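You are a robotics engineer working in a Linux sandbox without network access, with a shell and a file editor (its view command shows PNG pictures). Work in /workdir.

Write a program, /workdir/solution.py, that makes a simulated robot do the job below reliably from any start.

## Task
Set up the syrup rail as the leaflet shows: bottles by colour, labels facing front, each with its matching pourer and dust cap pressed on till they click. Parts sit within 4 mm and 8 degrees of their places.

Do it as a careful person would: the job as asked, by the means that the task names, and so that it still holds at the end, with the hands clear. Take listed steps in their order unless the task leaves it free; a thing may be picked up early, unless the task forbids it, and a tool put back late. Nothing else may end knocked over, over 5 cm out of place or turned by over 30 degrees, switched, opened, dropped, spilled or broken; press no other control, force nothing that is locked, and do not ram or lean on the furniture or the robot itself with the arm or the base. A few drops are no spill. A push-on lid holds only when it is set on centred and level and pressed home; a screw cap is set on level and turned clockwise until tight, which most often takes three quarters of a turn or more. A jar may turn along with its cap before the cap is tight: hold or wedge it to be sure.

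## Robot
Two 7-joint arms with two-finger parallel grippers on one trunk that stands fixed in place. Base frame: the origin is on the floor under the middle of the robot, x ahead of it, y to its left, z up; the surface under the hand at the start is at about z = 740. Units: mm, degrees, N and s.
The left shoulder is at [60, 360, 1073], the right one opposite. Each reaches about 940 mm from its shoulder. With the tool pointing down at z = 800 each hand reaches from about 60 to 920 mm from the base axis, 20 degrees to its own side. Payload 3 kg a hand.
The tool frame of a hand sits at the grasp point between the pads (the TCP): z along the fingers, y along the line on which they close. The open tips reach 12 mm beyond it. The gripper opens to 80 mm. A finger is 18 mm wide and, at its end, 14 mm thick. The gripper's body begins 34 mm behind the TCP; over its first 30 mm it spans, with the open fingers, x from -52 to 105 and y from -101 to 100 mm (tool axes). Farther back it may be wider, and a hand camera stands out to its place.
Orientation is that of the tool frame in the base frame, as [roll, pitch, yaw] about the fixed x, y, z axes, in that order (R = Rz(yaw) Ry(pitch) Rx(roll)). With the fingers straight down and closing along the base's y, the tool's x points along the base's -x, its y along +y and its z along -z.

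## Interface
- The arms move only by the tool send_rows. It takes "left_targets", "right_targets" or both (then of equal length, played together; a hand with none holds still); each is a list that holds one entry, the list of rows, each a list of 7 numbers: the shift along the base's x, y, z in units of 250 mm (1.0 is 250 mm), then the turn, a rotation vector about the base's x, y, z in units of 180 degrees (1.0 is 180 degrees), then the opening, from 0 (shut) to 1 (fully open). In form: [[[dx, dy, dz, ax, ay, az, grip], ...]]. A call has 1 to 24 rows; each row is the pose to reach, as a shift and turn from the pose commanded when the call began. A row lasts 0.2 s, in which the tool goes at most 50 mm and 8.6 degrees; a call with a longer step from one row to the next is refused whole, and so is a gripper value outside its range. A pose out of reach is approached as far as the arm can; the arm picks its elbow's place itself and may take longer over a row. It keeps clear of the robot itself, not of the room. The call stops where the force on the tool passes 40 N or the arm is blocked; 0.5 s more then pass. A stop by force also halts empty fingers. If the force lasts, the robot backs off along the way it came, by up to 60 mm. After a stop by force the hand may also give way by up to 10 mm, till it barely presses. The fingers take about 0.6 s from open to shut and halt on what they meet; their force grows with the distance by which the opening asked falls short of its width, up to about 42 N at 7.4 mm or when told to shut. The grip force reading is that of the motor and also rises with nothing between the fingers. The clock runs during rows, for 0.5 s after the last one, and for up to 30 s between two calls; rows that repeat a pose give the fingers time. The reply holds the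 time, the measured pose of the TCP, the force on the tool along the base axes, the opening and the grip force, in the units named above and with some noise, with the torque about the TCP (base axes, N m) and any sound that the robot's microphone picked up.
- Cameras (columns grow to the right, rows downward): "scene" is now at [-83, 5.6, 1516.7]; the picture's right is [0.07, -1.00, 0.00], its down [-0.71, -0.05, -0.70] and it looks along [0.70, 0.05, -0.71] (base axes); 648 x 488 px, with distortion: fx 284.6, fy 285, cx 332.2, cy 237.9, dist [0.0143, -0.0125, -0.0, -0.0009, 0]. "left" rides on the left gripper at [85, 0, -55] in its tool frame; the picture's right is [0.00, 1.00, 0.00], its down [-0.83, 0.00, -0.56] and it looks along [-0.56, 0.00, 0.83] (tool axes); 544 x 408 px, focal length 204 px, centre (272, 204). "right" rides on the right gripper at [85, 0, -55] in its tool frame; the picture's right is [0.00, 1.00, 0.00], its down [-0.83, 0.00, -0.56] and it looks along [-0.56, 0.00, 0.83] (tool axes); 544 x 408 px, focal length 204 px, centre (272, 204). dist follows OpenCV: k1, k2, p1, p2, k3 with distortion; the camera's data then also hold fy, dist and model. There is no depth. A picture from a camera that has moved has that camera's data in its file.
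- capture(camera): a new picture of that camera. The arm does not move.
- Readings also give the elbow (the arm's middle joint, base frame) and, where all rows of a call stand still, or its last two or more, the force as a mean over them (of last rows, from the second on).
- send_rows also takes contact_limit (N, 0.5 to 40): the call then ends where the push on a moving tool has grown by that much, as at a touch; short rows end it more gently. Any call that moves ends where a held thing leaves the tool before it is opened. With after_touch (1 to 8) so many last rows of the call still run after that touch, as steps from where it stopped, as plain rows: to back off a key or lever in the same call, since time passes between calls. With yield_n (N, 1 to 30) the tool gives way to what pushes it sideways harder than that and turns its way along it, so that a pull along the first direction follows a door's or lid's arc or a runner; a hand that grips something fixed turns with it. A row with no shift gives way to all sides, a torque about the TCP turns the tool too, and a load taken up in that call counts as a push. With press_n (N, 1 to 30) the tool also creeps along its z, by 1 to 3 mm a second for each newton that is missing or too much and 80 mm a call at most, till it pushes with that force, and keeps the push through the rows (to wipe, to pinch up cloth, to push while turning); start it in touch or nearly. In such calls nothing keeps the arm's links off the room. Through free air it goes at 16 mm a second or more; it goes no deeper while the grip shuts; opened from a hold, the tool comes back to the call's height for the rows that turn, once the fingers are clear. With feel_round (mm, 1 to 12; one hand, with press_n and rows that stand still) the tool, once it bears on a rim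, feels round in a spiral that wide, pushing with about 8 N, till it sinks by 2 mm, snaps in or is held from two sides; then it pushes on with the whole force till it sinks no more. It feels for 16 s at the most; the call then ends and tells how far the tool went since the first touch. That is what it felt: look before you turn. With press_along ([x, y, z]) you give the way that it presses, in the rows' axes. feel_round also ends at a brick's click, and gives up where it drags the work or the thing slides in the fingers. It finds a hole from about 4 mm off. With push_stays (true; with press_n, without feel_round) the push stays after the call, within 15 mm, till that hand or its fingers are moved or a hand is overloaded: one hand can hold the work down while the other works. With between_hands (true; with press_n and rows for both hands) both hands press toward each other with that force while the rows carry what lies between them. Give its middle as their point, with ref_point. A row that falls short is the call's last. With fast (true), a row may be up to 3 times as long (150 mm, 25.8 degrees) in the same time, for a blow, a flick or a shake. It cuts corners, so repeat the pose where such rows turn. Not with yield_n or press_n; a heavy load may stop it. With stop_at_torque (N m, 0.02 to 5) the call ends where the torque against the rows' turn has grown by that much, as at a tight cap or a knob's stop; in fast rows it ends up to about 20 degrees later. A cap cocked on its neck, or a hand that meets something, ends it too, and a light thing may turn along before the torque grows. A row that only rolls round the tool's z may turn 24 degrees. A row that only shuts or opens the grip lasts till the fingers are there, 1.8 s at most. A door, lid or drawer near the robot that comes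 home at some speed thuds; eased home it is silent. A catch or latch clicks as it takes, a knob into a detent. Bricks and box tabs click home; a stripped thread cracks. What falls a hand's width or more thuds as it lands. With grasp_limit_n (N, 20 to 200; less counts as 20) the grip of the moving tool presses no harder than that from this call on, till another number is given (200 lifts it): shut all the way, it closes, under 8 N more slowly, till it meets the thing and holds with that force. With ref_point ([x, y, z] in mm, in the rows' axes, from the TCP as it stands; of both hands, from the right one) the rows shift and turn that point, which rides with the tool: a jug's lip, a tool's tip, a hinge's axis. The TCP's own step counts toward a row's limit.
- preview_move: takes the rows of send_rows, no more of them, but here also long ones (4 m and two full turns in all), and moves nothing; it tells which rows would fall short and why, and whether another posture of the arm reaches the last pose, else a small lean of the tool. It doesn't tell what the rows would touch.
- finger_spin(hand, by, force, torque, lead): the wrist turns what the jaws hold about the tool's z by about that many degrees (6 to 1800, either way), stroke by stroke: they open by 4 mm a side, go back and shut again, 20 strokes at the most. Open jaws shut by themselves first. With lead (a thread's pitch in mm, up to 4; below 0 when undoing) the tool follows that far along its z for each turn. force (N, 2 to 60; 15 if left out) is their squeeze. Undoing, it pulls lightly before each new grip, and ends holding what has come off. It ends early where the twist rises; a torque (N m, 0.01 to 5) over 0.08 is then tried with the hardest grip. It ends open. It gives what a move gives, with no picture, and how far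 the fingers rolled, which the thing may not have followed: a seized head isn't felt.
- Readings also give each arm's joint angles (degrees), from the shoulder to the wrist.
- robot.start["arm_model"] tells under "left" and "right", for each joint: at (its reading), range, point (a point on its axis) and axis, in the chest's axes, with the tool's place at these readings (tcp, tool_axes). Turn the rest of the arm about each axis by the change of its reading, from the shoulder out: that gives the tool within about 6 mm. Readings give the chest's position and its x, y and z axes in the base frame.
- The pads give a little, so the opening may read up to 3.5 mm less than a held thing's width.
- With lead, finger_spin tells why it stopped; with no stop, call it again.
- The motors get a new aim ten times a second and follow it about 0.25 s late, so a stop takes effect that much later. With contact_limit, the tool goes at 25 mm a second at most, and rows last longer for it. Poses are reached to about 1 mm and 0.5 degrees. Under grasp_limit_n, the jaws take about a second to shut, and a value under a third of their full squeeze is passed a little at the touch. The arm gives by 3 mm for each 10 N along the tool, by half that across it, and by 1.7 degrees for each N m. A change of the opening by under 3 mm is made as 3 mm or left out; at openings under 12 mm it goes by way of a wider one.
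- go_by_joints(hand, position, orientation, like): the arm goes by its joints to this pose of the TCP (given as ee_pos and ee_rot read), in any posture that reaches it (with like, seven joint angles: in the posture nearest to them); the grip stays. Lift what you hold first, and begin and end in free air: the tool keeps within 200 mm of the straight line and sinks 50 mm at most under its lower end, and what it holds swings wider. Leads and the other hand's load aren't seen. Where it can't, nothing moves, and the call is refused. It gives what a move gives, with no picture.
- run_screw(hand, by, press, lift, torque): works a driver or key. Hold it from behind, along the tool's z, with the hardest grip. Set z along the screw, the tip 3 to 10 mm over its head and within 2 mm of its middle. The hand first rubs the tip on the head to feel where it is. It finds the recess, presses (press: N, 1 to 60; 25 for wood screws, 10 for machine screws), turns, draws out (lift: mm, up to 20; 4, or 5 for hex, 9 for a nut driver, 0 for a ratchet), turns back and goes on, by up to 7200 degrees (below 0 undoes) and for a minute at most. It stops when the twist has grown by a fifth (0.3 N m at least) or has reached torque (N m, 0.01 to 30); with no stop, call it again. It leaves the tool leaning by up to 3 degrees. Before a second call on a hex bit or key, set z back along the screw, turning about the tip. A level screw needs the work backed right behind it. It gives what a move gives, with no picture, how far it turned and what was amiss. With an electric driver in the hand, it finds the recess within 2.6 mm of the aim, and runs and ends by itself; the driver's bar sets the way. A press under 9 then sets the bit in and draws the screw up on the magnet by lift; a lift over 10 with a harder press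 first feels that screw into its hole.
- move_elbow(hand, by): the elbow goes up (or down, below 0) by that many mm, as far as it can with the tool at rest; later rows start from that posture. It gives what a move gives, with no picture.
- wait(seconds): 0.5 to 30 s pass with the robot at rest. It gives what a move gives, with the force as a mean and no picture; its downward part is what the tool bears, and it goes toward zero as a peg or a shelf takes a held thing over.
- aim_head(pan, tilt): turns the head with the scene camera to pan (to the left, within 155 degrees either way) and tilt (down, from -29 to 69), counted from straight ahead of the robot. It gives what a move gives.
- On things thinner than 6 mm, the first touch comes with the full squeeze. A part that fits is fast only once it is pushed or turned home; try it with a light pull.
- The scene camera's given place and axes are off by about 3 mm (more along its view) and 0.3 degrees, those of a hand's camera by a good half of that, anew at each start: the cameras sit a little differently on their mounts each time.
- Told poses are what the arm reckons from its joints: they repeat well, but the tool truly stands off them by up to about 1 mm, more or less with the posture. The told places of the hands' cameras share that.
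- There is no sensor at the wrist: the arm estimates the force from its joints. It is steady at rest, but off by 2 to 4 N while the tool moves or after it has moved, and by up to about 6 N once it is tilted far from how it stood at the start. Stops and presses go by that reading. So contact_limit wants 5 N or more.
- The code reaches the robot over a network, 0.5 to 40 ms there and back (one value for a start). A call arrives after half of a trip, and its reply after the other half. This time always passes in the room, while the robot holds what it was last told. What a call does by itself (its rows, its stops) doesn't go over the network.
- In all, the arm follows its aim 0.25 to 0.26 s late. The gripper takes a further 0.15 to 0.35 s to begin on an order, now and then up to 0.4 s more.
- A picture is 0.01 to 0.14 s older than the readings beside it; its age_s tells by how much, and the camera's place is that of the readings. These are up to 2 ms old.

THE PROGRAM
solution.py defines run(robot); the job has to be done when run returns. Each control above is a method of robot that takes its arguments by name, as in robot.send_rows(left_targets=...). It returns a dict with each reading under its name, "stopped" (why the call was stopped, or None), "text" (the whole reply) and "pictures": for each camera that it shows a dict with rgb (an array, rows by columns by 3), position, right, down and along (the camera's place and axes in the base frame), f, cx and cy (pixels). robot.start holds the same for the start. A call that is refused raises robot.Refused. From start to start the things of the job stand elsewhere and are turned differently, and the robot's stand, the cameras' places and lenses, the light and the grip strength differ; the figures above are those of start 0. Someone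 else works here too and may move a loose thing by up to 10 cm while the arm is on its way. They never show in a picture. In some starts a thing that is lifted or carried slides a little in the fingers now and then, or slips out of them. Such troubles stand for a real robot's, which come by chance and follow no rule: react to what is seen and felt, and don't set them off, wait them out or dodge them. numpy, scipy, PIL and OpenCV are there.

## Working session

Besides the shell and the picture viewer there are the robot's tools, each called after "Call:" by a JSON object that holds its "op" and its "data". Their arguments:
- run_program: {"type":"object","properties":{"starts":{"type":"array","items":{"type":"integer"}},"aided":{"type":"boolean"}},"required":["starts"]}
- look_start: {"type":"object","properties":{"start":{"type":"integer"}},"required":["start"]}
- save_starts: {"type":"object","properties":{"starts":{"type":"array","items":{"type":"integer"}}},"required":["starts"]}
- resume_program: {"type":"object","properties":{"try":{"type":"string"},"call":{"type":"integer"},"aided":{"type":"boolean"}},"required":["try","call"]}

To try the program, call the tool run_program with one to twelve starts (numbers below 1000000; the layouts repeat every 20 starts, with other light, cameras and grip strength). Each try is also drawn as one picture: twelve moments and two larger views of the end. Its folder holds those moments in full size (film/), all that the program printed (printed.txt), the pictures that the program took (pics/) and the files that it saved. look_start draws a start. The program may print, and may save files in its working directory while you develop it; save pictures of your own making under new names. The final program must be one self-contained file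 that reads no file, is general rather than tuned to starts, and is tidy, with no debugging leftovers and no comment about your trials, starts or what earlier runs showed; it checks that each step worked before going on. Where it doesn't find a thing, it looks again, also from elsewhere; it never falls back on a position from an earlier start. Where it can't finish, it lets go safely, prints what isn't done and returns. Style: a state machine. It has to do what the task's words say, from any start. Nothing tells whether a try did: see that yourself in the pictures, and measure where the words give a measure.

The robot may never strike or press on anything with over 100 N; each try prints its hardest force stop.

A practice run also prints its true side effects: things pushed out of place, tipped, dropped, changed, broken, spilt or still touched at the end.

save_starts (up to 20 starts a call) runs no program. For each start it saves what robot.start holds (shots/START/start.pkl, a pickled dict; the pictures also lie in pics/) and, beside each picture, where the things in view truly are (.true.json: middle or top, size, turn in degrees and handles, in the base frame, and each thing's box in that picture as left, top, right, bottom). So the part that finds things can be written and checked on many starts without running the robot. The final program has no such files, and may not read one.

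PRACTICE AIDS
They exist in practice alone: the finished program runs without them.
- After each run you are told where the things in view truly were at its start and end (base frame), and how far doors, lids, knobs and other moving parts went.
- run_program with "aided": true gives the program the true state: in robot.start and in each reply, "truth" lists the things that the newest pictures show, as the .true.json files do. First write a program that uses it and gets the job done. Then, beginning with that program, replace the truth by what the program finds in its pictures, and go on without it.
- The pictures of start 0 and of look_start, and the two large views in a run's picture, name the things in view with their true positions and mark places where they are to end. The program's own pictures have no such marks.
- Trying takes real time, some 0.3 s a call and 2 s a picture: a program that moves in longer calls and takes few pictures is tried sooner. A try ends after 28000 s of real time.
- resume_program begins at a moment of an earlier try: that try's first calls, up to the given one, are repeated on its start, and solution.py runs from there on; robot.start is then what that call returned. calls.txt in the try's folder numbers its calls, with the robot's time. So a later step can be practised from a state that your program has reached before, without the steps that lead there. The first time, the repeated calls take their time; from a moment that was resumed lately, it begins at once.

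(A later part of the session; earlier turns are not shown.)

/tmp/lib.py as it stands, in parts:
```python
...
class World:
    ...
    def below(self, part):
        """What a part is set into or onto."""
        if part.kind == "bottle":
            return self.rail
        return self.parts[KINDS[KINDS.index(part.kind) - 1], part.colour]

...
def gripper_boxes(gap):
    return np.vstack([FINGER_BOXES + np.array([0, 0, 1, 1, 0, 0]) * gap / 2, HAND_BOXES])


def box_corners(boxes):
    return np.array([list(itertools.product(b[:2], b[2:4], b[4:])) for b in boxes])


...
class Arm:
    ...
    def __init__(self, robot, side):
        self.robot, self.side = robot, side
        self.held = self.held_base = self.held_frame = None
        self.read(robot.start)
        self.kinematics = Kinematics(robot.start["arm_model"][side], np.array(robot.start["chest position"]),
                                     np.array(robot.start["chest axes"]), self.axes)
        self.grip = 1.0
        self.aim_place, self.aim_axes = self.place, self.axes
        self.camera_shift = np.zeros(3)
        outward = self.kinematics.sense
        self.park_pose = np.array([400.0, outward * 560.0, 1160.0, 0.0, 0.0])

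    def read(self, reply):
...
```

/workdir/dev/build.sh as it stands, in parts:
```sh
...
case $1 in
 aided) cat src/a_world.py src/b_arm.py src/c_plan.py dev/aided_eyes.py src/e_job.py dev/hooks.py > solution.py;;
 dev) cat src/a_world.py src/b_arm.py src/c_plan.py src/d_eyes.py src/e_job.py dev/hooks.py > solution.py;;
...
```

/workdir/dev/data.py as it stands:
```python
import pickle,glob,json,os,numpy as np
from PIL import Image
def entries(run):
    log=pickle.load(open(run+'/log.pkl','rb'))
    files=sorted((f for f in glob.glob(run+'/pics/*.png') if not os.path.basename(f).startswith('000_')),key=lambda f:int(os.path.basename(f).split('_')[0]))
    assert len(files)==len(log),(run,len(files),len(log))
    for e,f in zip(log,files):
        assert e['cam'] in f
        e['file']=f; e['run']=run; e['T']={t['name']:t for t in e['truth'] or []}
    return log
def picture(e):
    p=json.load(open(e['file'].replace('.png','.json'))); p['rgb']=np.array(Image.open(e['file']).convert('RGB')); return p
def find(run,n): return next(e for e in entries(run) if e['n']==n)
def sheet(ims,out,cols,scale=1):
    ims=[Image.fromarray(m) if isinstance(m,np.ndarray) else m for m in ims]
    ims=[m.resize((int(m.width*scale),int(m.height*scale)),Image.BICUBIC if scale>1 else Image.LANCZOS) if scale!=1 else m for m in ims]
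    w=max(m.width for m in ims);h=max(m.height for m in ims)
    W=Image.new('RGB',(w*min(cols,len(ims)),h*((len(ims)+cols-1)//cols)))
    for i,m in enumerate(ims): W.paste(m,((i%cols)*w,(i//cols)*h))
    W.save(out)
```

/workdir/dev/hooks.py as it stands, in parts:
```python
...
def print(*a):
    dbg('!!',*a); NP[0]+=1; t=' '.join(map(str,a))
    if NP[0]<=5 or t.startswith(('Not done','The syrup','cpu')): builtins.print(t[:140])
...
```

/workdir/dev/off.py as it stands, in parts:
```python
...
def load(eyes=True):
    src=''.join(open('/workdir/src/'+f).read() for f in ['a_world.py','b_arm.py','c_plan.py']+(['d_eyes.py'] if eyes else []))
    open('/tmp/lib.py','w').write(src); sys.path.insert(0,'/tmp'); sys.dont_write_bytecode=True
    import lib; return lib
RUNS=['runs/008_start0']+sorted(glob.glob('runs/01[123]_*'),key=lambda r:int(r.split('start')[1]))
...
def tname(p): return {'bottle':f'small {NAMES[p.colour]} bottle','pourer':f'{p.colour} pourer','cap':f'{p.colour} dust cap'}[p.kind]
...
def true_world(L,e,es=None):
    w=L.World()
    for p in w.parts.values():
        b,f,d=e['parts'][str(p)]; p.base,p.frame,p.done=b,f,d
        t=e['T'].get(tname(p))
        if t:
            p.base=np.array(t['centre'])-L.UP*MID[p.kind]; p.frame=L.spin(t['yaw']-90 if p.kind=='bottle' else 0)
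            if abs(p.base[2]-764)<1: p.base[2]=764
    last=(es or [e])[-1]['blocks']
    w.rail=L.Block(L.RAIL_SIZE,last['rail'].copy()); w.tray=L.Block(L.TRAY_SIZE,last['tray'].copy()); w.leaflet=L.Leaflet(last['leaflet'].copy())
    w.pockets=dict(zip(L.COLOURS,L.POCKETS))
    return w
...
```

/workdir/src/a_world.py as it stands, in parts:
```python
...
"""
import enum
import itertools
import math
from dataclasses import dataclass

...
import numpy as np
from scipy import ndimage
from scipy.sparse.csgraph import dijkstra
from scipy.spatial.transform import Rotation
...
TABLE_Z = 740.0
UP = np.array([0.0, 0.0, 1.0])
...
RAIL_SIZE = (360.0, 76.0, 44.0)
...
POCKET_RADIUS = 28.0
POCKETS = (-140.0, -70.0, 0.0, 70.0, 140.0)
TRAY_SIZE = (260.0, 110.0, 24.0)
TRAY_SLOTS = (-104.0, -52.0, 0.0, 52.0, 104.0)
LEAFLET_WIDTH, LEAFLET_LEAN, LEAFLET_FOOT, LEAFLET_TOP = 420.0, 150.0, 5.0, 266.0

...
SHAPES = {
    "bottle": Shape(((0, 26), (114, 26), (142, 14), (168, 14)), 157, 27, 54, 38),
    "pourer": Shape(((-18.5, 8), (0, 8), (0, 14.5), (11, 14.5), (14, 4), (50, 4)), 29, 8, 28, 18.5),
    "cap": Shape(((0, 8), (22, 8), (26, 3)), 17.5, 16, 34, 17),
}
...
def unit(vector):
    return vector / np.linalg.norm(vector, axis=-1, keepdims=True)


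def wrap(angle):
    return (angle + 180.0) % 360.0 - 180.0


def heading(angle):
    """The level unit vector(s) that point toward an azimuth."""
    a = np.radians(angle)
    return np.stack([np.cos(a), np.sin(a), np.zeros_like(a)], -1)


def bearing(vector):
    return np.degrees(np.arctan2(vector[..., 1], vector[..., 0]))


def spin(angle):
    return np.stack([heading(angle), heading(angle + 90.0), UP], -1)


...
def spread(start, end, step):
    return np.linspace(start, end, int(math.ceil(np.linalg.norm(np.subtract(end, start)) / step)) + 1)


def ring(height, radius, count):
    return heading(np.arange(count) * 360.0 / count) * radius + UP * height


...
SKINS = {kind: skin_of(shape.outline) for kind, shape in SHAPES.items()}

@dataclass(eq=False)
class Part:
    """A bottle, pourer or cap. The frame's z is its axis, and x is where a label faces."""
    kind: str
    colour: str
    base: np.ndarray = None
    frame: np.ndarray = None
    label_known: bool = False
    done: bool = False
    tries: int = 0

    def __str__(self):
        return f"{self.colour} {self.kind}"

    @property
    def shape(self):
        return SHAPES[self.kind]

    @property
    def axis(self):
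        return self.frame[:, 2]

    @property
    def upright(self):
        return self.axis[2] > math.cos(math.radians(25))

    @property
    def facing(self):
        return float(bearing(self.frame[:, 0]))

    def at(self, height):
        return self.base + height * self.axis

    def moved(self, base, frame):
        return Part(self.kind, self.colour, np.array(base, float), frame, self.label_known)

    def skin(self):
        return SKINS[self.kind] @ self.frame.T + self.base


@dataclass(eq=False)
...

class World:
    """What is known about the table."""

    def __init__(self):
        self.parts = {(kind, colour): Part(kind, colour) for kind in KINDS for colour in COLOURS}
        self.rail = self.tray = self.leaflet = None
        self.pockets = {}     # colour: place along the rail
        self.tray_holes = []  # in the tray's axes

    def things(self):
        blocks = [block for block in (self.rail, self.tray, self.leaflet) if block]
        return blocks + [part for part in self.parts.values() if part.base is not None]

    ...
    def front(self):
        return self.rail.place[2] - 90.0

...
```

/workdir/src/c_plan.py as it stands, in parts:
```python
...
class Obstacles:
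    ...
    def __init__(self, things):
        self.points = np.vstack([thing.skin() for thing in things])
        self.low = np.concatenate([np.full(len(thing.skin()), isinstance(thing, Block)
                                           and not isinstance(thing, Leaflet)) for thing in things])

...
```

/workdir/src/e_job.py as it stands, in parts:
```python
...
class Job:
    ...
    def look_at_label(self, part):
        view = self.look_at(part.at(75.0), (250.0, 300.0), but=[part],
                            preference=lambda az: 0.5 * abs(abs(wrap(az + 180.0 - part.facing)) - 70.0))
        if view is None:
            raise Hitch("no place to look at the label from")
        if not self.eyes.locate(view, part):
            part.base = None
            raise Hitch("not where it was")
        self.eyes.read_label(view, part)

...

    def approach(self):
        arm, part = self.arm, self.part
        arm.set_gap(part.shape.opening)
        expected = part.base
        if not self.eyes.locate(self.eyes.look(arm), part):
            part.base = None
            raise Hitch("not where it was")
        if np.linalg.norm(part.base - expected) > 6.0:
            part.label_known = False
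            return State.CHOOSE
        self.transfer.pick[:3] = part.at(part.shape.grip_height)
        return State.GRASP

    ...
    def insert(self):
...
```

View /workdir/v/a.png

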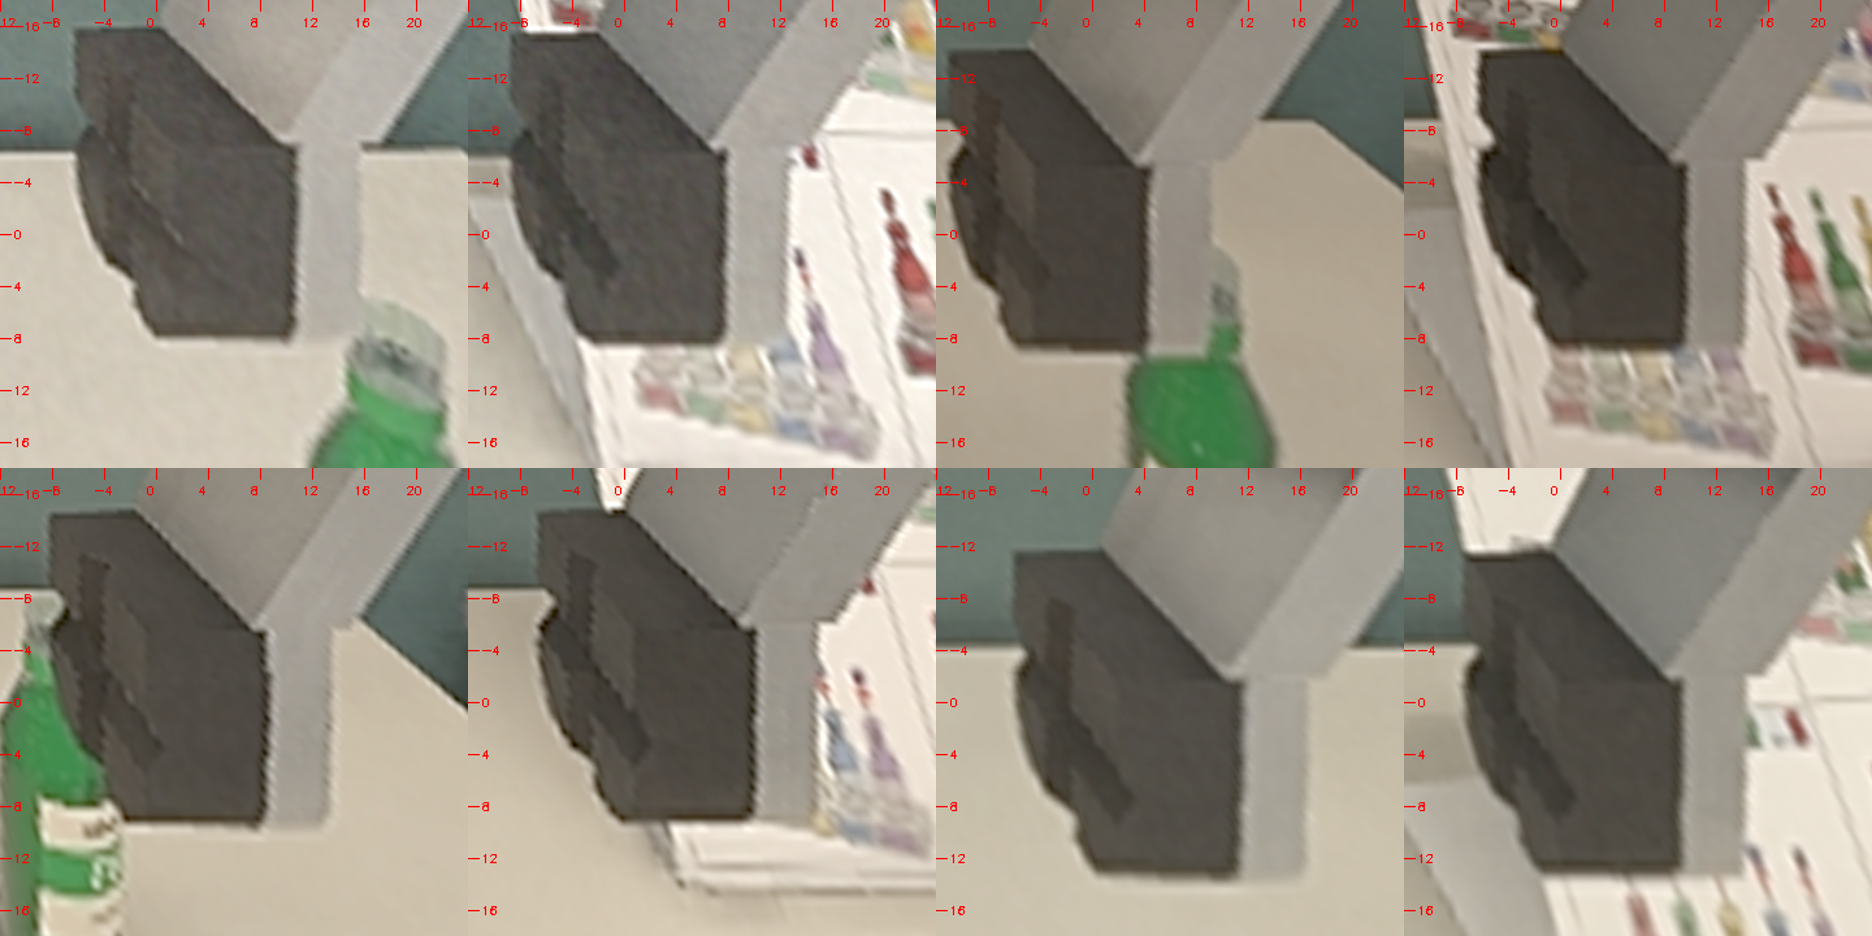

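```bash
cd /workdir; python3 - <<'E'
import re
s=open('src/a_world.py').read()
s=s.replace('''from scipy import ndimage
''','''from scipy.optimize import linear_sum_assignment, minimize
''').replace('from dataclasses import dataclass','from dataclasses import dataclass, replace')
old=s[s.index('@dataclass(eq=False)\nclass Part:'):s.index('class World:')]
new='''@dataclass(eq=False)
class Thing:
    """Something rigid, with the origin and the axes of its own frame."""
    base: np.ndarray = None
    frame: np.ndarray = None

    @property
    def axis(self):
        return self.frame[:, 2]

    @property
    def facing(self):
        return float(bearing(self.frame[:, 0]))

    def points(self, local):
        return np.asarray(local, float) @ self.frame.T + self.base

    def local(self, points):
        return (points - self.base) @ self.frame

    def moved(self, base, frame):
        return replace(self, base=np.array(base, float), frame=frame)


@dataclass(eq=False)
class Part(Thing):
    """A bottle, pourer or cap. The frame's z is its axis, and x is where a label faces."""
    kind: str = None
    colour: str = None
    label_known: bool = False
    done: bool = False
    tries: int = 0

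    def __str__(self):
        return f"{self.colour} {self.kind}"

    @property
    def shape(self):
        return SHAPES[self.kind]

    @property
    def upright(self):
        return self.axis[2] > math.cos(math.radians(25))

    def at(self, height):
        return self.base + height * self.axis

    def skin(self):
        return self.points(SKINS[self.kind])


@dataclass(eq=False)
class Block(Thing):
    """The rail or the tray: a box on the table. The rail's tags are on its -y side."""
    size: tuple = None

    @property
    def box(self):
        x, y, z = self.size
        return np.array([-x / 2, x / 2, -y / 2, y / 2, 0.0, z])

    def skin(self):
        x, y, z = self.size
        grid = np.array(list(itertools.product(
            spread(-x / 2, x / 2, 10), spread(-y / 2, y / 2, 10), spread(0, z, 12))))
        outside = (abs(grid[:, 0]) == x / 2) | (abs(grid[:, 1]) == y / 2) | (grid[:, 2] == z)
        return self.points(grid[outside])


class Leaflet(Thing):
    """A sheet that leans back toward its +x; its base lies under the middle of the lower edge."""

    def skin(self):
        a, b, _, c = LEAFLET_CORNERS
        return self.points((spread(a, b, 14)[:, None] + spread(0 * a, c - a, 14)).reshape(-1, 3))


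'''
s=s.replace(old,new)
s=s.replace('LEAFLET_WIDTH, LEAFLET_LEAN, LEAFLET_FOOT, LEAFLET_TOP = 420.0, 150.0, 5.0, 266.0','LEAFLET_CORNERS = np.array([(0, 210, 5), (0, -210, 5), (150, -210, 266), (150, 210, 266)], float)')
s=s.replace('Part(kind, colour) for kind','Part(kind=kind, colour=colour) for kind').replace('self.rail.place[2] - 90.0','self.rail.facing - 90.0')
open('src/a_world.py','w').write(s)
s=open('src/c_plan.py').read()
s=s.replace('''np.full(len(thing.skin()), isinstance(thing, Block)
                                           and not isinstance(thing, Leaflet)) for thing in things])''','''np.full(len(thing.skin()), isinstance(thing, Block)) for thing in things])''')
open('src/c_plan.py','w').write(s)
s=open('dev/off.py').read()
s=s.replace("w.rail=L.Block(L.RAIL_SIZE,last['rail'].copy()); w.tray=L.Block(L.TRAY_SIZE,last['tray'].copy()); w.leaflet=L.Leaflet(last['leaflet'].copy())",
"pl=lambda a:(np.array([a[0],a[1],740.]),L.spin(a[2]))\n    w.rail=L.Block(*pl(last['rail']),L.RAIL_SIZE); w.tray=L.Block(*pl(last['tray']),L.TRAY_SIZE); w.leaflet=L.Leaflet(*pl(last['leaflet']))")
s+='''
class FakeArm:
    def __init__(s,e,shift=np.zeros(3)):
        a=e['arm']; s.side=e['cam']; s.place,s.axes,s.gap=a['place'],a['axes'],a['gap']; s.camera_shift=shift; s.held=None
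    def hold(s,part):
        s.held=part; s.held_base=s.axes.T@(part.base-s.place); s.held_frame=s.axes.T@part.frame
def draw(L,view,edges,scale=4,crop=None,colour=(0,255,0)):
    im=cv2.resize(np.clip(view.rgb*170,0,255).astype(np.uint8),None,fx=scale,fy=scale,interpolation=cv2.INTER_CUBIC)
    pts=[]
    for ed in edges:
        if len(ed[0])==0: continue
        px=view.project(ed[0]); pts.append(px)
        for q,n in zip((px+0.5)*scale-0.5,ed[1]):
            cv2.circle(im,(int(q[0]*16),int(q[1]*16)),16,colour if ed[2] else (255,0,255),-1,cv2.LINE_AA,4)
    if crop and pts:
        pts=np.vstack(pts); c=((pts.min(0)+pts.max(0))/2*scale).astype(int)
        im=cv2.copyMakeBorder(im,crop[1],crop[1],crop[0],crop[0],0)
        im=im[c[1]+crop[1]//2:c[1]+crop[1]//2+crop[1],c[0]+crop[0]//2:c[0]+crop[0]//2+crop[0]]
    return im[::-1,::-1] if view.gripper is not None else im
'''
open('dev/off.py','w').write(s)
E
cat > src/d_eyes.py <<'E'
# --------------------------------------------------------------------------------------
# Seeing: things are found by their colour, and measured by laying their edges on a picture
# --------------------------------------------------------------------------------------

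# The middle and the reach of each hue, with the table taken for white.
HUES = {"red": (-6, 20), "yellow": (49, 13), "green": (130, 30), "blue": (222, 20), "purple": (270, 24),
        "wood": (26, 12)}
GRID_STEP = 6.0
TABLE_GRID = np.stack(np.meshgrid(np.arange(250.0, 1100.0, GRID_STEP), np.arange(-620.0, 720.0, GRID_STEP),
                                  [TABLE_Z], indexing="ij"), -1)[:, :, 0]
PAD_OUTLINE = np.array([(9, 0, 10), (9, 9.5, 10), (9, 9.5, -5), (-9, 9.5, -5), (-9, 0, -5)], float)
LABEL_REACH = 77.0
PIXEL_OFFSET = 0.5
SOFT = 0.3


def ramp(value, none, full):
    return np.clip((value - none) / (full - none), 0.0, 1.0)


def blocked(boxes, eye, points):
    """Which of the points lie behind or in one of the boxes, seen from the eye."""
    with np.errstate(divide="ignore", invalid="ignore"):
        shares = (boxes.reshape(-1, 3, 2) - eye[:, None]) / (points - eye)[..., None, :, None]
    enter, leave = shares.min(-1).max(-1), shares.max(-1).min(-1)
    return ((0 < enter) & (enter < leave) & (enter < 1)).any(-1)


class View:
    """A picture with its camera, and with the gripper that is in the way."""

    def __init__(self, picture, arm, whites):
        self.eye = np.array(picture["position"], float)
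        self.axes = np.array([picture["right"], picture["down"], picture["along"]], float)
        self.focal = np.array([picture["f"], picture.get("fy", picture["f"])])
        self.centre = np.array([picture["cx"], picture["cy"]]) - PIXEL_OFFSET
        self.distortion = picture.get("dist")
        self.gripper = None
        if arm:
            self.eye += arm.axes @ arm.camera_shift
            self.gripper, self.gap = Thing(arm.place, arm.axes), arm.gap
        self.rgb = cv2.GaussianBlur(np.asarray(picture["rgb"], np.float32), (0, 0), 0.6)
        if arm not in whites:
            table = TABLE_GRID[20:-20:3, 20:-20:3]
            whites[arm] = np.median(self.sample(self.rgb, self.project(table))[self.sees(table)], 0)
        self.rgb /= whites[arm]
        self.shades = {}

    def project(self, points):
        local = (points - self.eye) @ self.axes.T
        flat = local[..., :2] / np.maximum(local[..., 2:], 1.0)
        if self.distortion is not None:
            k1, k2, p1, p2, k3 = self.distortion
            square = (flat ** 2).sum(-1, keepdims=True)
            flat = (flat * (1 + square * (k1 + square * (k2 + square * k3)) + 2 * flat @ [[p2], [p1]])
                    + square * [p2, p1])
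        return (self.centre + self.focal * flat).astype(np.float32)

    @staticmethod
    def sample(image, pixels):
        values = cv2.remap(image, pixels.reshape(-1, pixels.shape[-2], 2), None, cv2.INTER_LINEAR,
                           borderMode=cv2.BORDER_REPLICATE)
        return values.reshape(pixels.shape[:-1] + image.shape[2:])

    def sees(self, points, things=()):
        """Which points are in the picture, and hidden neither by the gripper nor by one of the things."""
        pixels = self.project(points)
        seen = ((pixels > 2) & (pixels < np.array(self.rgb.shape[1::-1]) - 3)).all(-1)
        screens = [(self.gripper, np.vstack([gripper_boxes(self.gap)[:6] * [1, 1, side, side, 1, 1]
                                             for side in (1, -1)]))] if self.gripper else []
        for thing in things:
            if isinstance(thing, Block):
                screens.append((thing, thing.box - [0, 0, 0, 0, 0, 1.5]))
            elif isinstance(thing, Part):
                outline = thing.shape.outline
                boxes = [(-r, r, -r, r, low, high) for (low, a), (high, b) in zip(outline, outline[1:])
                         for r in [(a + b) / 2 + 1]]
                screens.append((thing.moved(thing.base, thing.frame @ spin(bearing(thing.local(self.eye)))),
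                                np.array(boxes)))
        for thing, boxes in screens:
            seen[seen] = ~blocked(boxes, thing.local(self.eye), thing.local(points[seen]))
        return seen

    def shade(self, name):
        """How well each pixel fits a colour or a material, from 0 to 1."""
        if name not in self.shades:
            hue, saturation, value = cv2.split(cv2.cvtColor(self.rgb, cv2.COLOR_RGB2HSV))
            strength = saturation * value / (value + 0.3)
            if name in HUES:
                middle, reach = HUES[name]
                shade = ramp(abs(wrap(hue - middle)), reach, reach / 2) * ramp(strength, 0.12, 0.26)
            elif name == "pad":
                shade = ramp(value, 0.5, 0.3) * ramp(strength, 0.2, 0.12)
            else:
                cool = ramp((self.rgb[..., 2] - self.rgb[..., 0]) / value.clip(0.1), 0.02, 0.08)
                light = ramp(value, 0.9, 1.1)
                shade = cool * ramp(strength, 0.2, 0.14) * (light if name == "paper" else 1 - light)
            self.shades[name] = shade.astype(np.float32)
        return self.shades[name]

    def contrast(self, points, normals, shade):
        """How much of an edge there is at each point; with a shade, that is to be on its inner side."""
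        pixels = self.project(points)
        step = self.sample(self.rgb, pixels - normals) - self.sample(self.rgb, pixels + normals)
        size = np.sqrt(np.einsum("...i,...i", step, step))
        contrast = size / (size + SOFT)
        if shade:
            inner, outer = (self.sample(self.shade(shade), pixels + reach * normals) for reach in (-2.5, 2.5))
            contrast *= inner * (1.0 - 0.7 * outer)
        return contrast

    def edge(self, line, shade, things):
        """The points of a line that can be seen, with normals that point to its right."""
        lengths = np.linalg.norm(np.diff(self.project(line), axis=0), axis=1).clip(1e-3, 400.0)
        way = np.concatenate([[0.0], np.cumsum(lengths)])
        marks = np.linspace(0.0, way[-1], int(way[-1] / 2.5) + 2)
        line = np.column_stack([np.interp(marks, way, column) for column in line.T])
        points, along = (line[1:] + line[:-1]) / 2, np.diff(self.project(line), axis=0) + 1e-6
        seen = self.sees(points, things)
        return points[seen], (unit(along)[seen, ::-1] * [-1, 1]).astype(np.float32), shade


def silhouette(view, part, outline):
    """The outline of a convex turned body, with the body on its left."""
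    points = part.points(np.vstack([ring(height, radius, 48) for height, radius in outline]))
    order = cv2.convexHull(view.project(points), clockwise=True, returnPoints=False)[:, 0]
    return points[np.append(order, order[0])]


def near_arc(view, part, height, radius):
    """The side of a ring that faces the camera; what lies above it is on its left."""
    return part.points(heading(bearing(part.local(view.eye)) + np.linspace(-65, 65, 27)) * radius + UP * height)


def lines_of(view, thing):
    """The lines that a thing shows in a view, each with the shade on its left, if it has one."""
    if isinstance(thing, Leaflet):
        return [(thing.points(LEAFLET_CORNERS[[0, 1, 2, 3, 0]]), "paper")]
    if isinstance(thing, Block):
        top = thing.points(box_corners([thing.box])[0, [1, 5, 7, 3, 1]])
        if thing.size == TRAY_SIZE:
            return [(top, None)]
        rim = ring(RAIL_SIZE[2], POCKET_RADIUS, 48)[np.arange(49) % 48]
        return [(top, None)] + [(thing.points(rim + [x, 0, 0]), None) for x in POCKETS]
    if not isinstance(thing, Part):
        return [(thing.points((PAD_OUTLINE + [0, view.gap / 2, 0]) * [1, side, 1])[::side], "pad") for side in (1, -1)]
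    colour = thing.colour
    if thing.kind == "cap":
        return [(silhouette(view, thing, CAP), colour)]
    if thing.kind == "pourer":
        return [(silhouette(view, thing, FLANGE), colour)]
    return [(silhouette(view, thing, BAND), colour), (near_arc(view, thing, *BAND[1])[::-1], colour),
            (silhouette(view, thing, SYRUP), colour), (silhouette(view, thing, BODY), None),
            (silhouette(view, thing, LIP), None),
            *((near_arc(view, thing, height, 26.2)[::way], colour) for height, way in LABEL_EDGES)]


CAP = ((0, 8), (22, 8), (24.5, 6.5), (26, 3))
FLANGE = ((0, 14.5), (11, 14.5), (14, 8))
BAND = ((143, 14), (155, 14))
SYRUP = ((4, 23.5), (115, 23.5), (130, 15))
BODY = ((0, 26), (114, 26), (142, 14))
LIP = ((168, 14),)
LABEL_EDGES = ((105, 1), (85, -1), (64, 1), (40, -1))


def edges_of(view, thing, others):
    if type(thing) is Thing:
        view = copy.copy(view)
        view.gripper = None
    edges = [view.edge(line, shade, others) for line, shade in lines_of(view, thing)]
    return [edge for edge in edges if len(edge[0])]


def fit(views, thing, moves, others=(), pivot=None):
    """Lays a thing's edges on the pictures. Returns it so moved, and the mean contrast under its edges.

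    Each move is a shift and a turn about the pivot, as far as the thing may be off either way.
    """
    moves, support = np.array(moves, float), 0.0
    for scope in (1.0, 0.0):
        edges = [(view, *edge) for view in views for edge in edges_of(view, thing, others)]
        count = sum(len(points) for _, points, _, _ in edges)
        if count < 12:
            return thing, 0.0
        centre = thing.base if pivot is None else pivot

        def motions(amounts):
            twists = np.atleast_2d(amounts) @ moves
            turns = Rotation.from_rotvec(twists[:, 3:], degrees=True).as_matrix()
            return turns, centre + twists[:, :3] - turns @ centre

        def carried(points, amounts):
            turns, shifts = motions(amounts)
            return points @ turns.transpose(0, 2, 1) + shifts[:, None]

        def merit(amounts):
            return sum(view.contrast(carried(points, amounts), normals, shade).sum(1)
                       for view, points, normals, shade in edges) / count

        pixels = np.hstack([view.project(carried(points, np.eye(len(moves)) / 10)) - view.project(points)
                            for view, points, _, _ in edges])
        span = 10 * np.sqrt((pixels ** 2).sum(2).mean(1)).clip(0.1)
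        grid = np.array(list(itertools.product(*(np.arange(-n, n + 1) / max(n, 1)
                                                 for n in np.ceil(scope * span / 1.6)))))
        best = grid[np.argmax(np.concatenate([merit(batch) for batch in np.array_split(grid, len(grid) // 500 + 1)]))]
        simplex = best + np.vstack([np.zeros(len(moves)), np.diag(0.8 / span)])
        result = minimize(lambda amounts: -merit(amounts)[0], best, method="Nelder-Mead",
                          options={"initial_simplex": simplex, "xatol": 0.03 / span.max(), "fatol": 1.0})
        (turn,), (shift,) = motions(result.x)
        thing, support = thing.moved(turn @ thing.base + shift, turn @ thing.frame), -result.fun
    return thing, support


def level_moves(shift, turn=0.0):
    return [(shift, 0, 0, 0, 0, 0), (0, shift, 0, 0, 0, 0)] + [(0, 0, 0, 0, 0, turn)] * (turn > 0)

E
sed -i 's/^import enum/import copy\nimport enum/' src/a_world.py
cat > /tmp/a.py <<'E'
import sys,time; sys.path.insert(0,'dev')
from off import *
L=load()
ims=[]
for r in RUNS:
    es=entries(r); out=[]
    for e in es[:2]:
        arm=FakeArm(e); v=L.View(picture(e),arm,{})
        t=time.time()
        th,s=L.fit([v],v.gripper,np.hstack([np.eye(3)*6,np.zeros((3,3))]))
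        out+=[-v.gripper.local(th.base),'%.2f'%s,'%.1fs'%(time.time()-t)]
        if len(ims)<8: ims.append(draw(L,v,L.edges_of(v,th,()),4,(960,200)))
    print(r,*out)
sheet(ims,'v/a.png',2)
E
python3 /tmp/a.py
```

```text
runs/008_start0 [-5.21 -5.86 -3.7 ] 0.07 0.1s [-3.94  0.46 -5.5 ] 0.05 0.1s
runs/011_start1 [ 3.42 -8.23 -5.92] 0.18 0.1s [-2.96  6.7  -2.41] 0.09 0.0s
runs/011_start2 [  2.83   9.06 -12.24] 0.15 0.0s [ 0.39  5.68 -1.12] 0.12 0.0s
runs/011_start3 [-1.12 -4.91  6.05] 0.02 0.0s [ 0.04  5.82 -1.82] 0.17 0.0s
runs/012_start3 [-0.83 -5.2   5.92] 0.02 0.0s [ 0.18  5.98 -2.08] 0.17 0.0s
runs/011_start4 [ 8.95 -4.88 -6.29] 0.05 0.0s [-0.9   5.78  1.46] 0.18 0.0s
runs/011_start5 [-0.59  7.29 -7.11] 0.08 0.0s [4.45 6.32 3.59] 0.10 0.0s
runs/011_start6 [-2.16 -5.15  6.86] 0.03 0.1s [ 4.28  8.66 -3.89] 0.18 0.1s
runs/012_start7 [-0.08 -7.57 -8.18] 0.08 0.0s [0.05 6.37 0.95] 0.09 0.1s
runs/012_start8 [ 0.55 12.8  -8.34] 0.13 0.0s [3.25 6.24 1.92] 0.07 0.0s
runs/012_start9 [-2.04 -6.08  7.21] 0.02 0.0s [-4.03  4.08  3.09] 0.15 0.1s
runs/012_start10 [-1.57 -6.18 -6.26] 0.04 0.0s [0.03 4.99 0.11] 0.13 0.1s
runs/012_start11 [-1.07 -5.67  6.14] 0.02 0.0s [ 0.84  5.64 -3.84] 0.13 0.0s
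runs/012_start12 [ 7.25 -6.75 -6.99] 0.08 0.0s [-0.24  5.9  -1.46] 0.14 0.0s
runs/012_start13 [ 7.31  6.7  -6.27] 0.04 0.1s [-6.08  5.76  1.  ] 0.05 0.0s
runs/013_start14 [-1.38 -8.57 -6.48] 0.08 0.1s [-0.71  6.76  3.93] 0.10 0.0s
runs/013_start15 [-0.91 -5.53  4.84] 0.03 0.0s [ 5.28  6.4  -5.15] 0.19 0.0s
runs/013_start16 [ 6.87  7.01 -5.7 ] 0.04 0.1s [0.2  3.98 2.67] 0.13 0.0s
runs/013_start17 [ 5.82 -9.65 -6.87] 0.14 0.0s [ 5.39 10.84 -8.01] 0.22 0.1s
runs/013_start18 [ 8.71  6.42 -5.13] 0.06 0.0s [-5.82 -6.69  0.74] 0.04 0.0s
runs/013_start19 [-35.45  -7.48  -0.15] 0.24 0.1s [ 2.28  5.93 -0.78] 0.06 0.0s
runs/013_start21 [ 8.85  7.29 -9.09] 0.14 0.1s [-6.83  6.11 -2.09] 0.07 0.0s
runs/013_start23 [-3.18 -6.44  5.86] 0.02 0.0s [ 1.49  6.13 -1.05] 0.18 0.0s
runs/013_start28 [-1.99 -7.02 -6.48] 0.09 0.0s [0.67 5.56 3.39] 0.10 0.0s
runs/013_start30 [ 0.57  8.57 -8.67] 0.09 0.0s [ 0.75  5.83 -1.15] 0.12 0.0s
```

View /workdir/v/a.png

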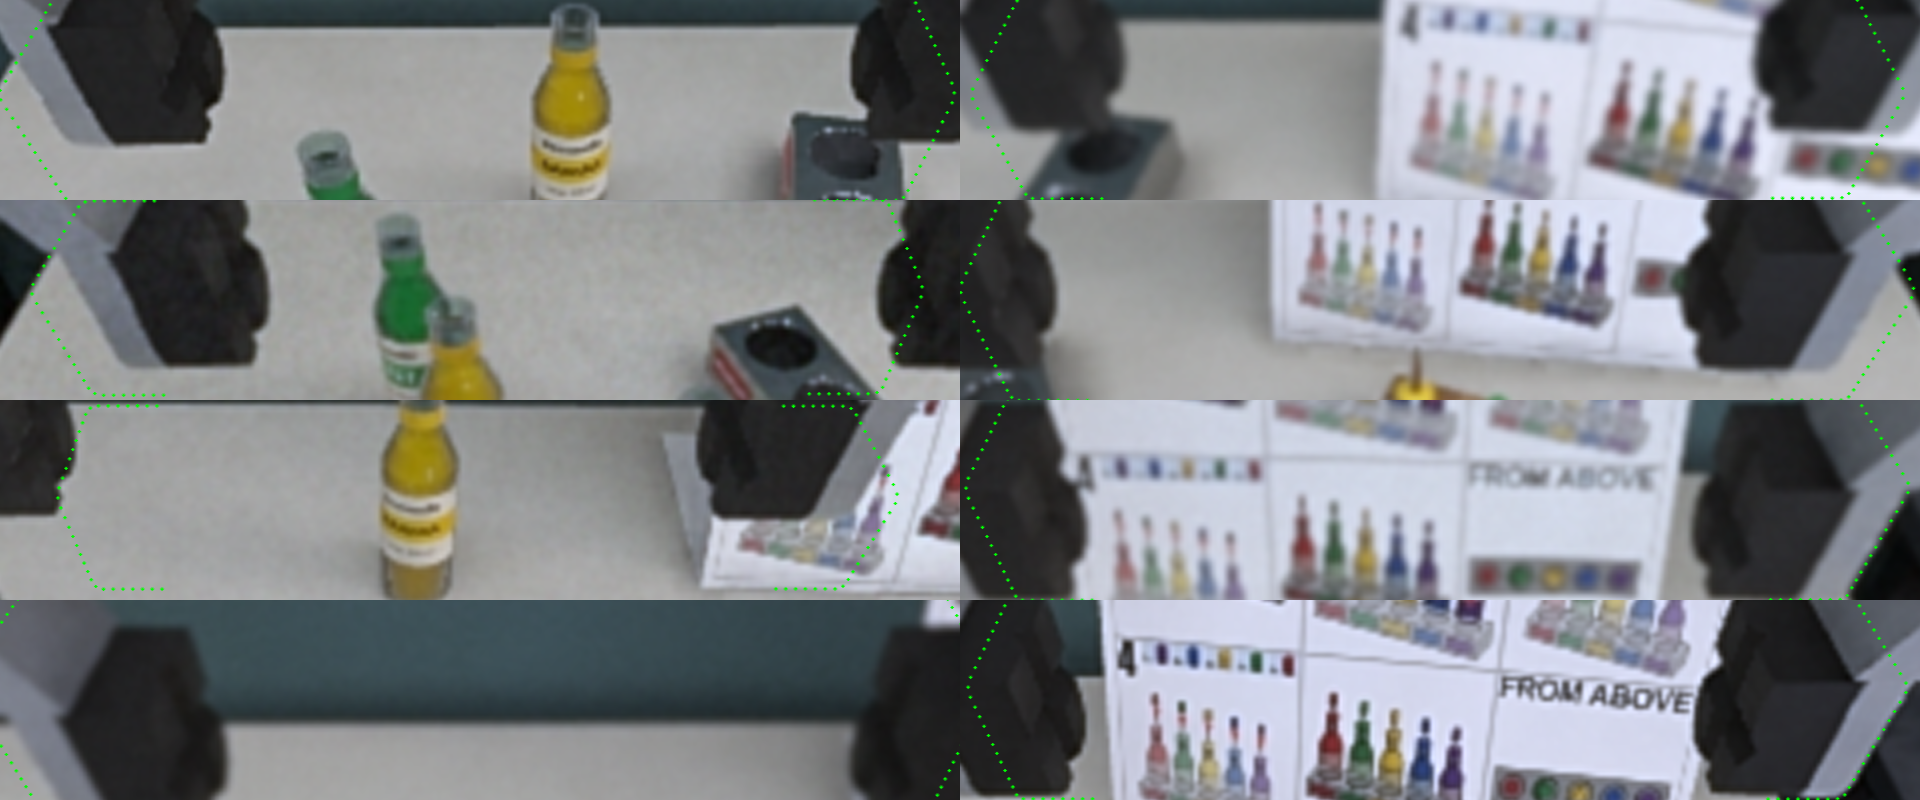

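```bash
cd /workdir; sed -i 's/\* \[1, side, 1\])\[::side\]/* [1, side, 1])[::-side]/' src/d_eyes.py; python3 /tmp/a.py
```

```text
runs/008_start0 [-0.91  0.39  0.92] 0.64 0.0s [0.19 0.75 0.82] 0.57 0.0s
runs/011_start1 [ 2.89  2.87 -1.5 ] 0.60 0.0s [-0.8  -0.57 -0.03] 0.59 0.0s
runs/011_start2 [ 0.9  -1.79  0.92] 0.64 0.0s [ 1.61  0.81 -2.59] 0.59 0.0s
runs/011_start3 [1.38 1.24 0.5 ] 0.57 0.0s [ 0.4   0.98 -2.01] 0.65 0.0s
runs/012_start3 [1.4  1.24 0.53] 0.57 0.0s [ 0.29  0.95 -2.03] 0.65 0.0s
runs/011_start4 [ 1.27  3.51 -2.47] 0.62 0.0s [0.11 1.18 0.99] 0.64 0.0s
runs/011_start5 [-1.77 -1.02  2.57] 0.57 0.0s [ 1.28 -1.22 -0.64] 0.66 0.0s
runs/011_start6 [ 2.57 -0.76 -1.65] 0.63 0.0s [-1.41 -0.97  1.33] 0.64 0.0s
runs/012_start7 [0.16 0.74 0.55] 0.63 0.0s [ 0.59  1.08 -2.68] 0.66 0.0s
runs/012_start8 [ 2.83 -1.43 -1.15] 0.59 0.0s [ 2.32 -0.14 -2.93] 0.62 0.0s
runs/012_start9 [ 0.59  0.03 -1.16] 0.62 0.0s [-2.43 -0.14  2.12] 0.59 0.0s
runs/012_start10 [ 4.55  2.69 -2.83] 0.66 0.0s [ 1.62  0.58 -2.1 ] 0.63 0.0s
runs/012_start11 [ 2.28  0.32 -2.3 ] 0.61 0.0s [ 0.87  0.42 -2.62] 0.65 0.0s
runs/012_start12 [-2.29  0.41  1.61] 0.57 0.0s [-0.74  0.04 -0.49] 0.65 0.0s
runs/012_start13 [-0.13 -2.05 -2.65] 0.62 0.0s [ 2.85  0.61 -1.6 ] 0.66 0.0s
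runs/013_start14 [ 0.8   0.57 -0.07] 0.63 0.0s [0.68 1.86 0.04] 0.59 0.0s
runs/013_start15 [ 0.89  0.7  -0.18] 0.61 0.0s [ 2.33 -1.09 -2.8 ] 0.67 0.0s
runs/013_start16 [-0.76 -1.27 -2.9 ] 0.65 0.0s [ 1.95 -0.23  0.38] 0.67 0.0s
runs/013_start17 [ 2.12  0.4  -1.85] 0.58 0.0s [ 0.02  1.45 -3.08] 0.62 0.0s
runs/013_start18 [-1.84 -0.58  3.59] 0.64 0.0s [ 2.57  0.15 -1.58] 0.63 0.0s
runs/013_start19 [ 0.14  2.09 -0.81] 0.61 0.0s [ 2.43  0.84 -3.23] 0.63 0.0s
runs/013_start21 [ 2.67 -1.74 -2.45] 0.58 0.0s [1.37 1.49 0.93] 0.61 0.0s
runs/013_start23 [ 0.47 -1.41 -0.81] 0.62 0.0s [-1.66 -1.57  1.59] 0.63 0.0s
runs/013_start28 [-2.26  0.61  2.05] 0.60 0.0s [ 0.86  0.06 -0.58] 0.68 0.0s
runs/013_start30 [ 0.25 -0.04 -1.99] 0.62 0.0s [ 2.63  1.55 -2.92] 0.61 0.0s
```

View /workdir/v/a.png

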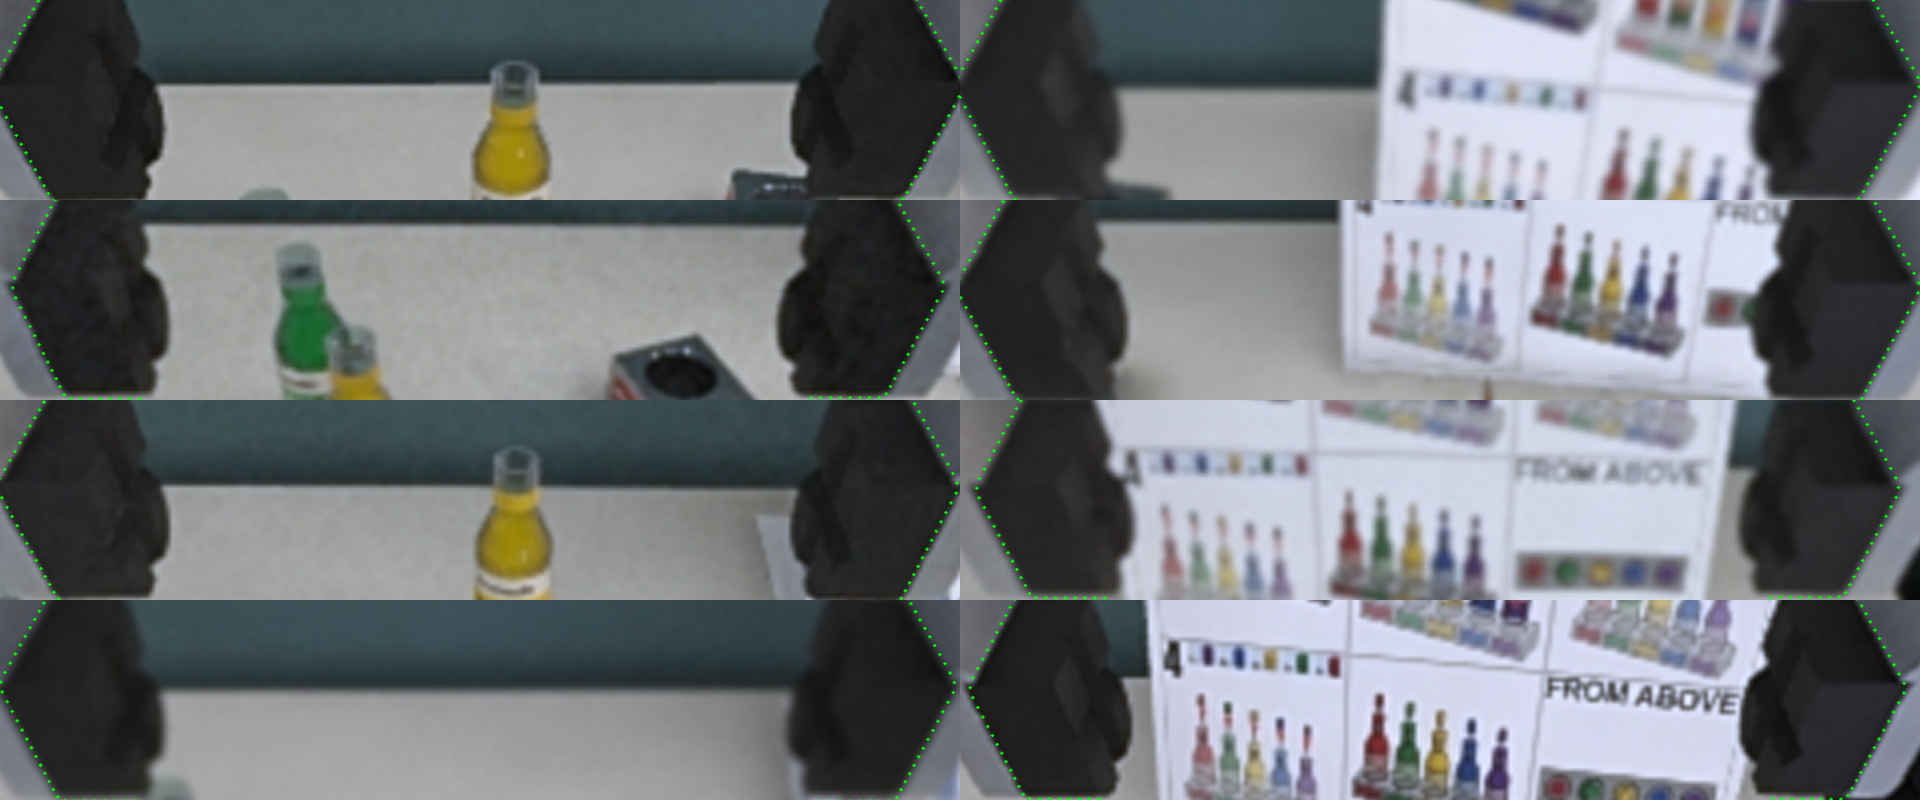

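```bash
cd /workdir; cat >> dev/off.py <<'E'
class Rig:
    """views of a run with white balance and pad calibration"""
    def __init__(s,L,run):
        s.L=L; s.es=entries(run); s.white={}; s.shift={}
        for e in s.es[:3]:
            a=FakeArm(e) if e['arm'] else None; w={}; v=L.View(picture(e),a,w); s.white[e['cam']]=list(w.values())[0]
            if a:
                th,_=L.fit([v],v.gripper,np.hstack([np.eye(3)*6,np.zeros((3,3))])); s.shift[e['cam']]=-v.gripper.local(th.base)
    def view(s,e):
        s.arm=a=FakeArm(e,s.shift[e['cam']]) if e['arm'] else None
        return s.L.View(picture(e),a,{a:s.white[e['cam']]})
def part_of(w,e): c,k=e['part'].split(); return w.parts[k,c]
E
cat > dev/ev_parts.py <<'E'
import sys,time; sys.path.insert(0,'dev')
from off import *
L=load(); rng=np.random.default_rng(0)
R={}; ims={}
for r in RUNS[::int(sys.argv[1]) if len(sys.argv)>1 else 1]:
    rig=Rig(L,r)
    for e in rig.es:
        if e['state'] not in('approach','carry','verify','read_label'): continue
        w=true_world(L,e,rig.es); p=part_of(w,e)
        if e['state']=='carry':
            if p.kind=='bottle' or not w.below(p).done: continue
            if np.linalg.norm((p.base-w.below(p).base)[:2])>20: continue
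            p=w.below(p)
        if tname(p) not in e['T']: continue
        v=rig.view(e); others=[t for t in w.things() if t is not p]
        t=time.time()
        q,s=L.fit([v],p.moved(p.base+[*rng.uniform(-5,5,2),0],p.frame),L.level_moves(9),others)
        az=L.bearing(p.base-v.eye); d=L.spin(az).T@(q.base-p.base)
        k=(p.kind,e['state']); R.setdefault(k,[]).append([*d[:2],s,time.time()-t,RUNS.index(r),e['n']])
        ims.setdefault(p.kind,[]).append((np.hypot(*d[:2]),e['run'],e['n'],draw(L,v,L.edges_of(v,q,others),4 if p.kind=='bottle' else 5,(320,480) if p.kind=='bottle' else (240,280))))
for k in sorted(R):
    a=np.array(R[k]); err=np.hypot(*(a[:,:2]-np.median(a[:,:2],0)).T)
    print(k,len(a),'median',np.median(a[:,:2],0),'sd',a[:,:2].std(0),'err95/max',np.percentile(err,[95,100]),'support',np.percentile(a[:,2],[0,2,50]),'t %.2f'%a[:,3].mean())
for k,v in ims.items():
    n=6 if k=='bottle' else 8
    worst=sorted(v,key=lambda x:-x[0])[:n]; print(k,[(round(x[0],1),x[1][5:],x[2]) for x in worst])
    sheet([x[3] for x in [v[i] for i in rng.choice(len(v),n)]+worst],'v/%s.png'%k,n)
E
time python3 dev/ev_parts.py
```

```text
bash:  2913 Killed                     python3 dev/ev_parts.py

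real	0m18.631s
user	0m13.214s
sys	0m4.374s
```

View /workdir/v/bottle.png

```text
The path /workdir/v/bottle.png does not exist. Please provide a valid path.
```

```bash
cd /workdir; python3 -c "
import sys; sys.path.insert(0,'dev')
from data import *
sheet([Image.open('v/pourer.png'),Image.open('v/cap.png')],'v/a.png',1)"
```

```text
Traceback (most recent call last):
  File "<string>", line 4, in <module>
    sheet([Image.open('v/pourer.png'),Image.open('v/cap.png')],'v/a.png',1)
           ~~~~~~~~~~^^^^^^^^^^^^^^^^
FileNotFoundError: [Errno 2] No such file or directory: 'v/pourer.png'
```

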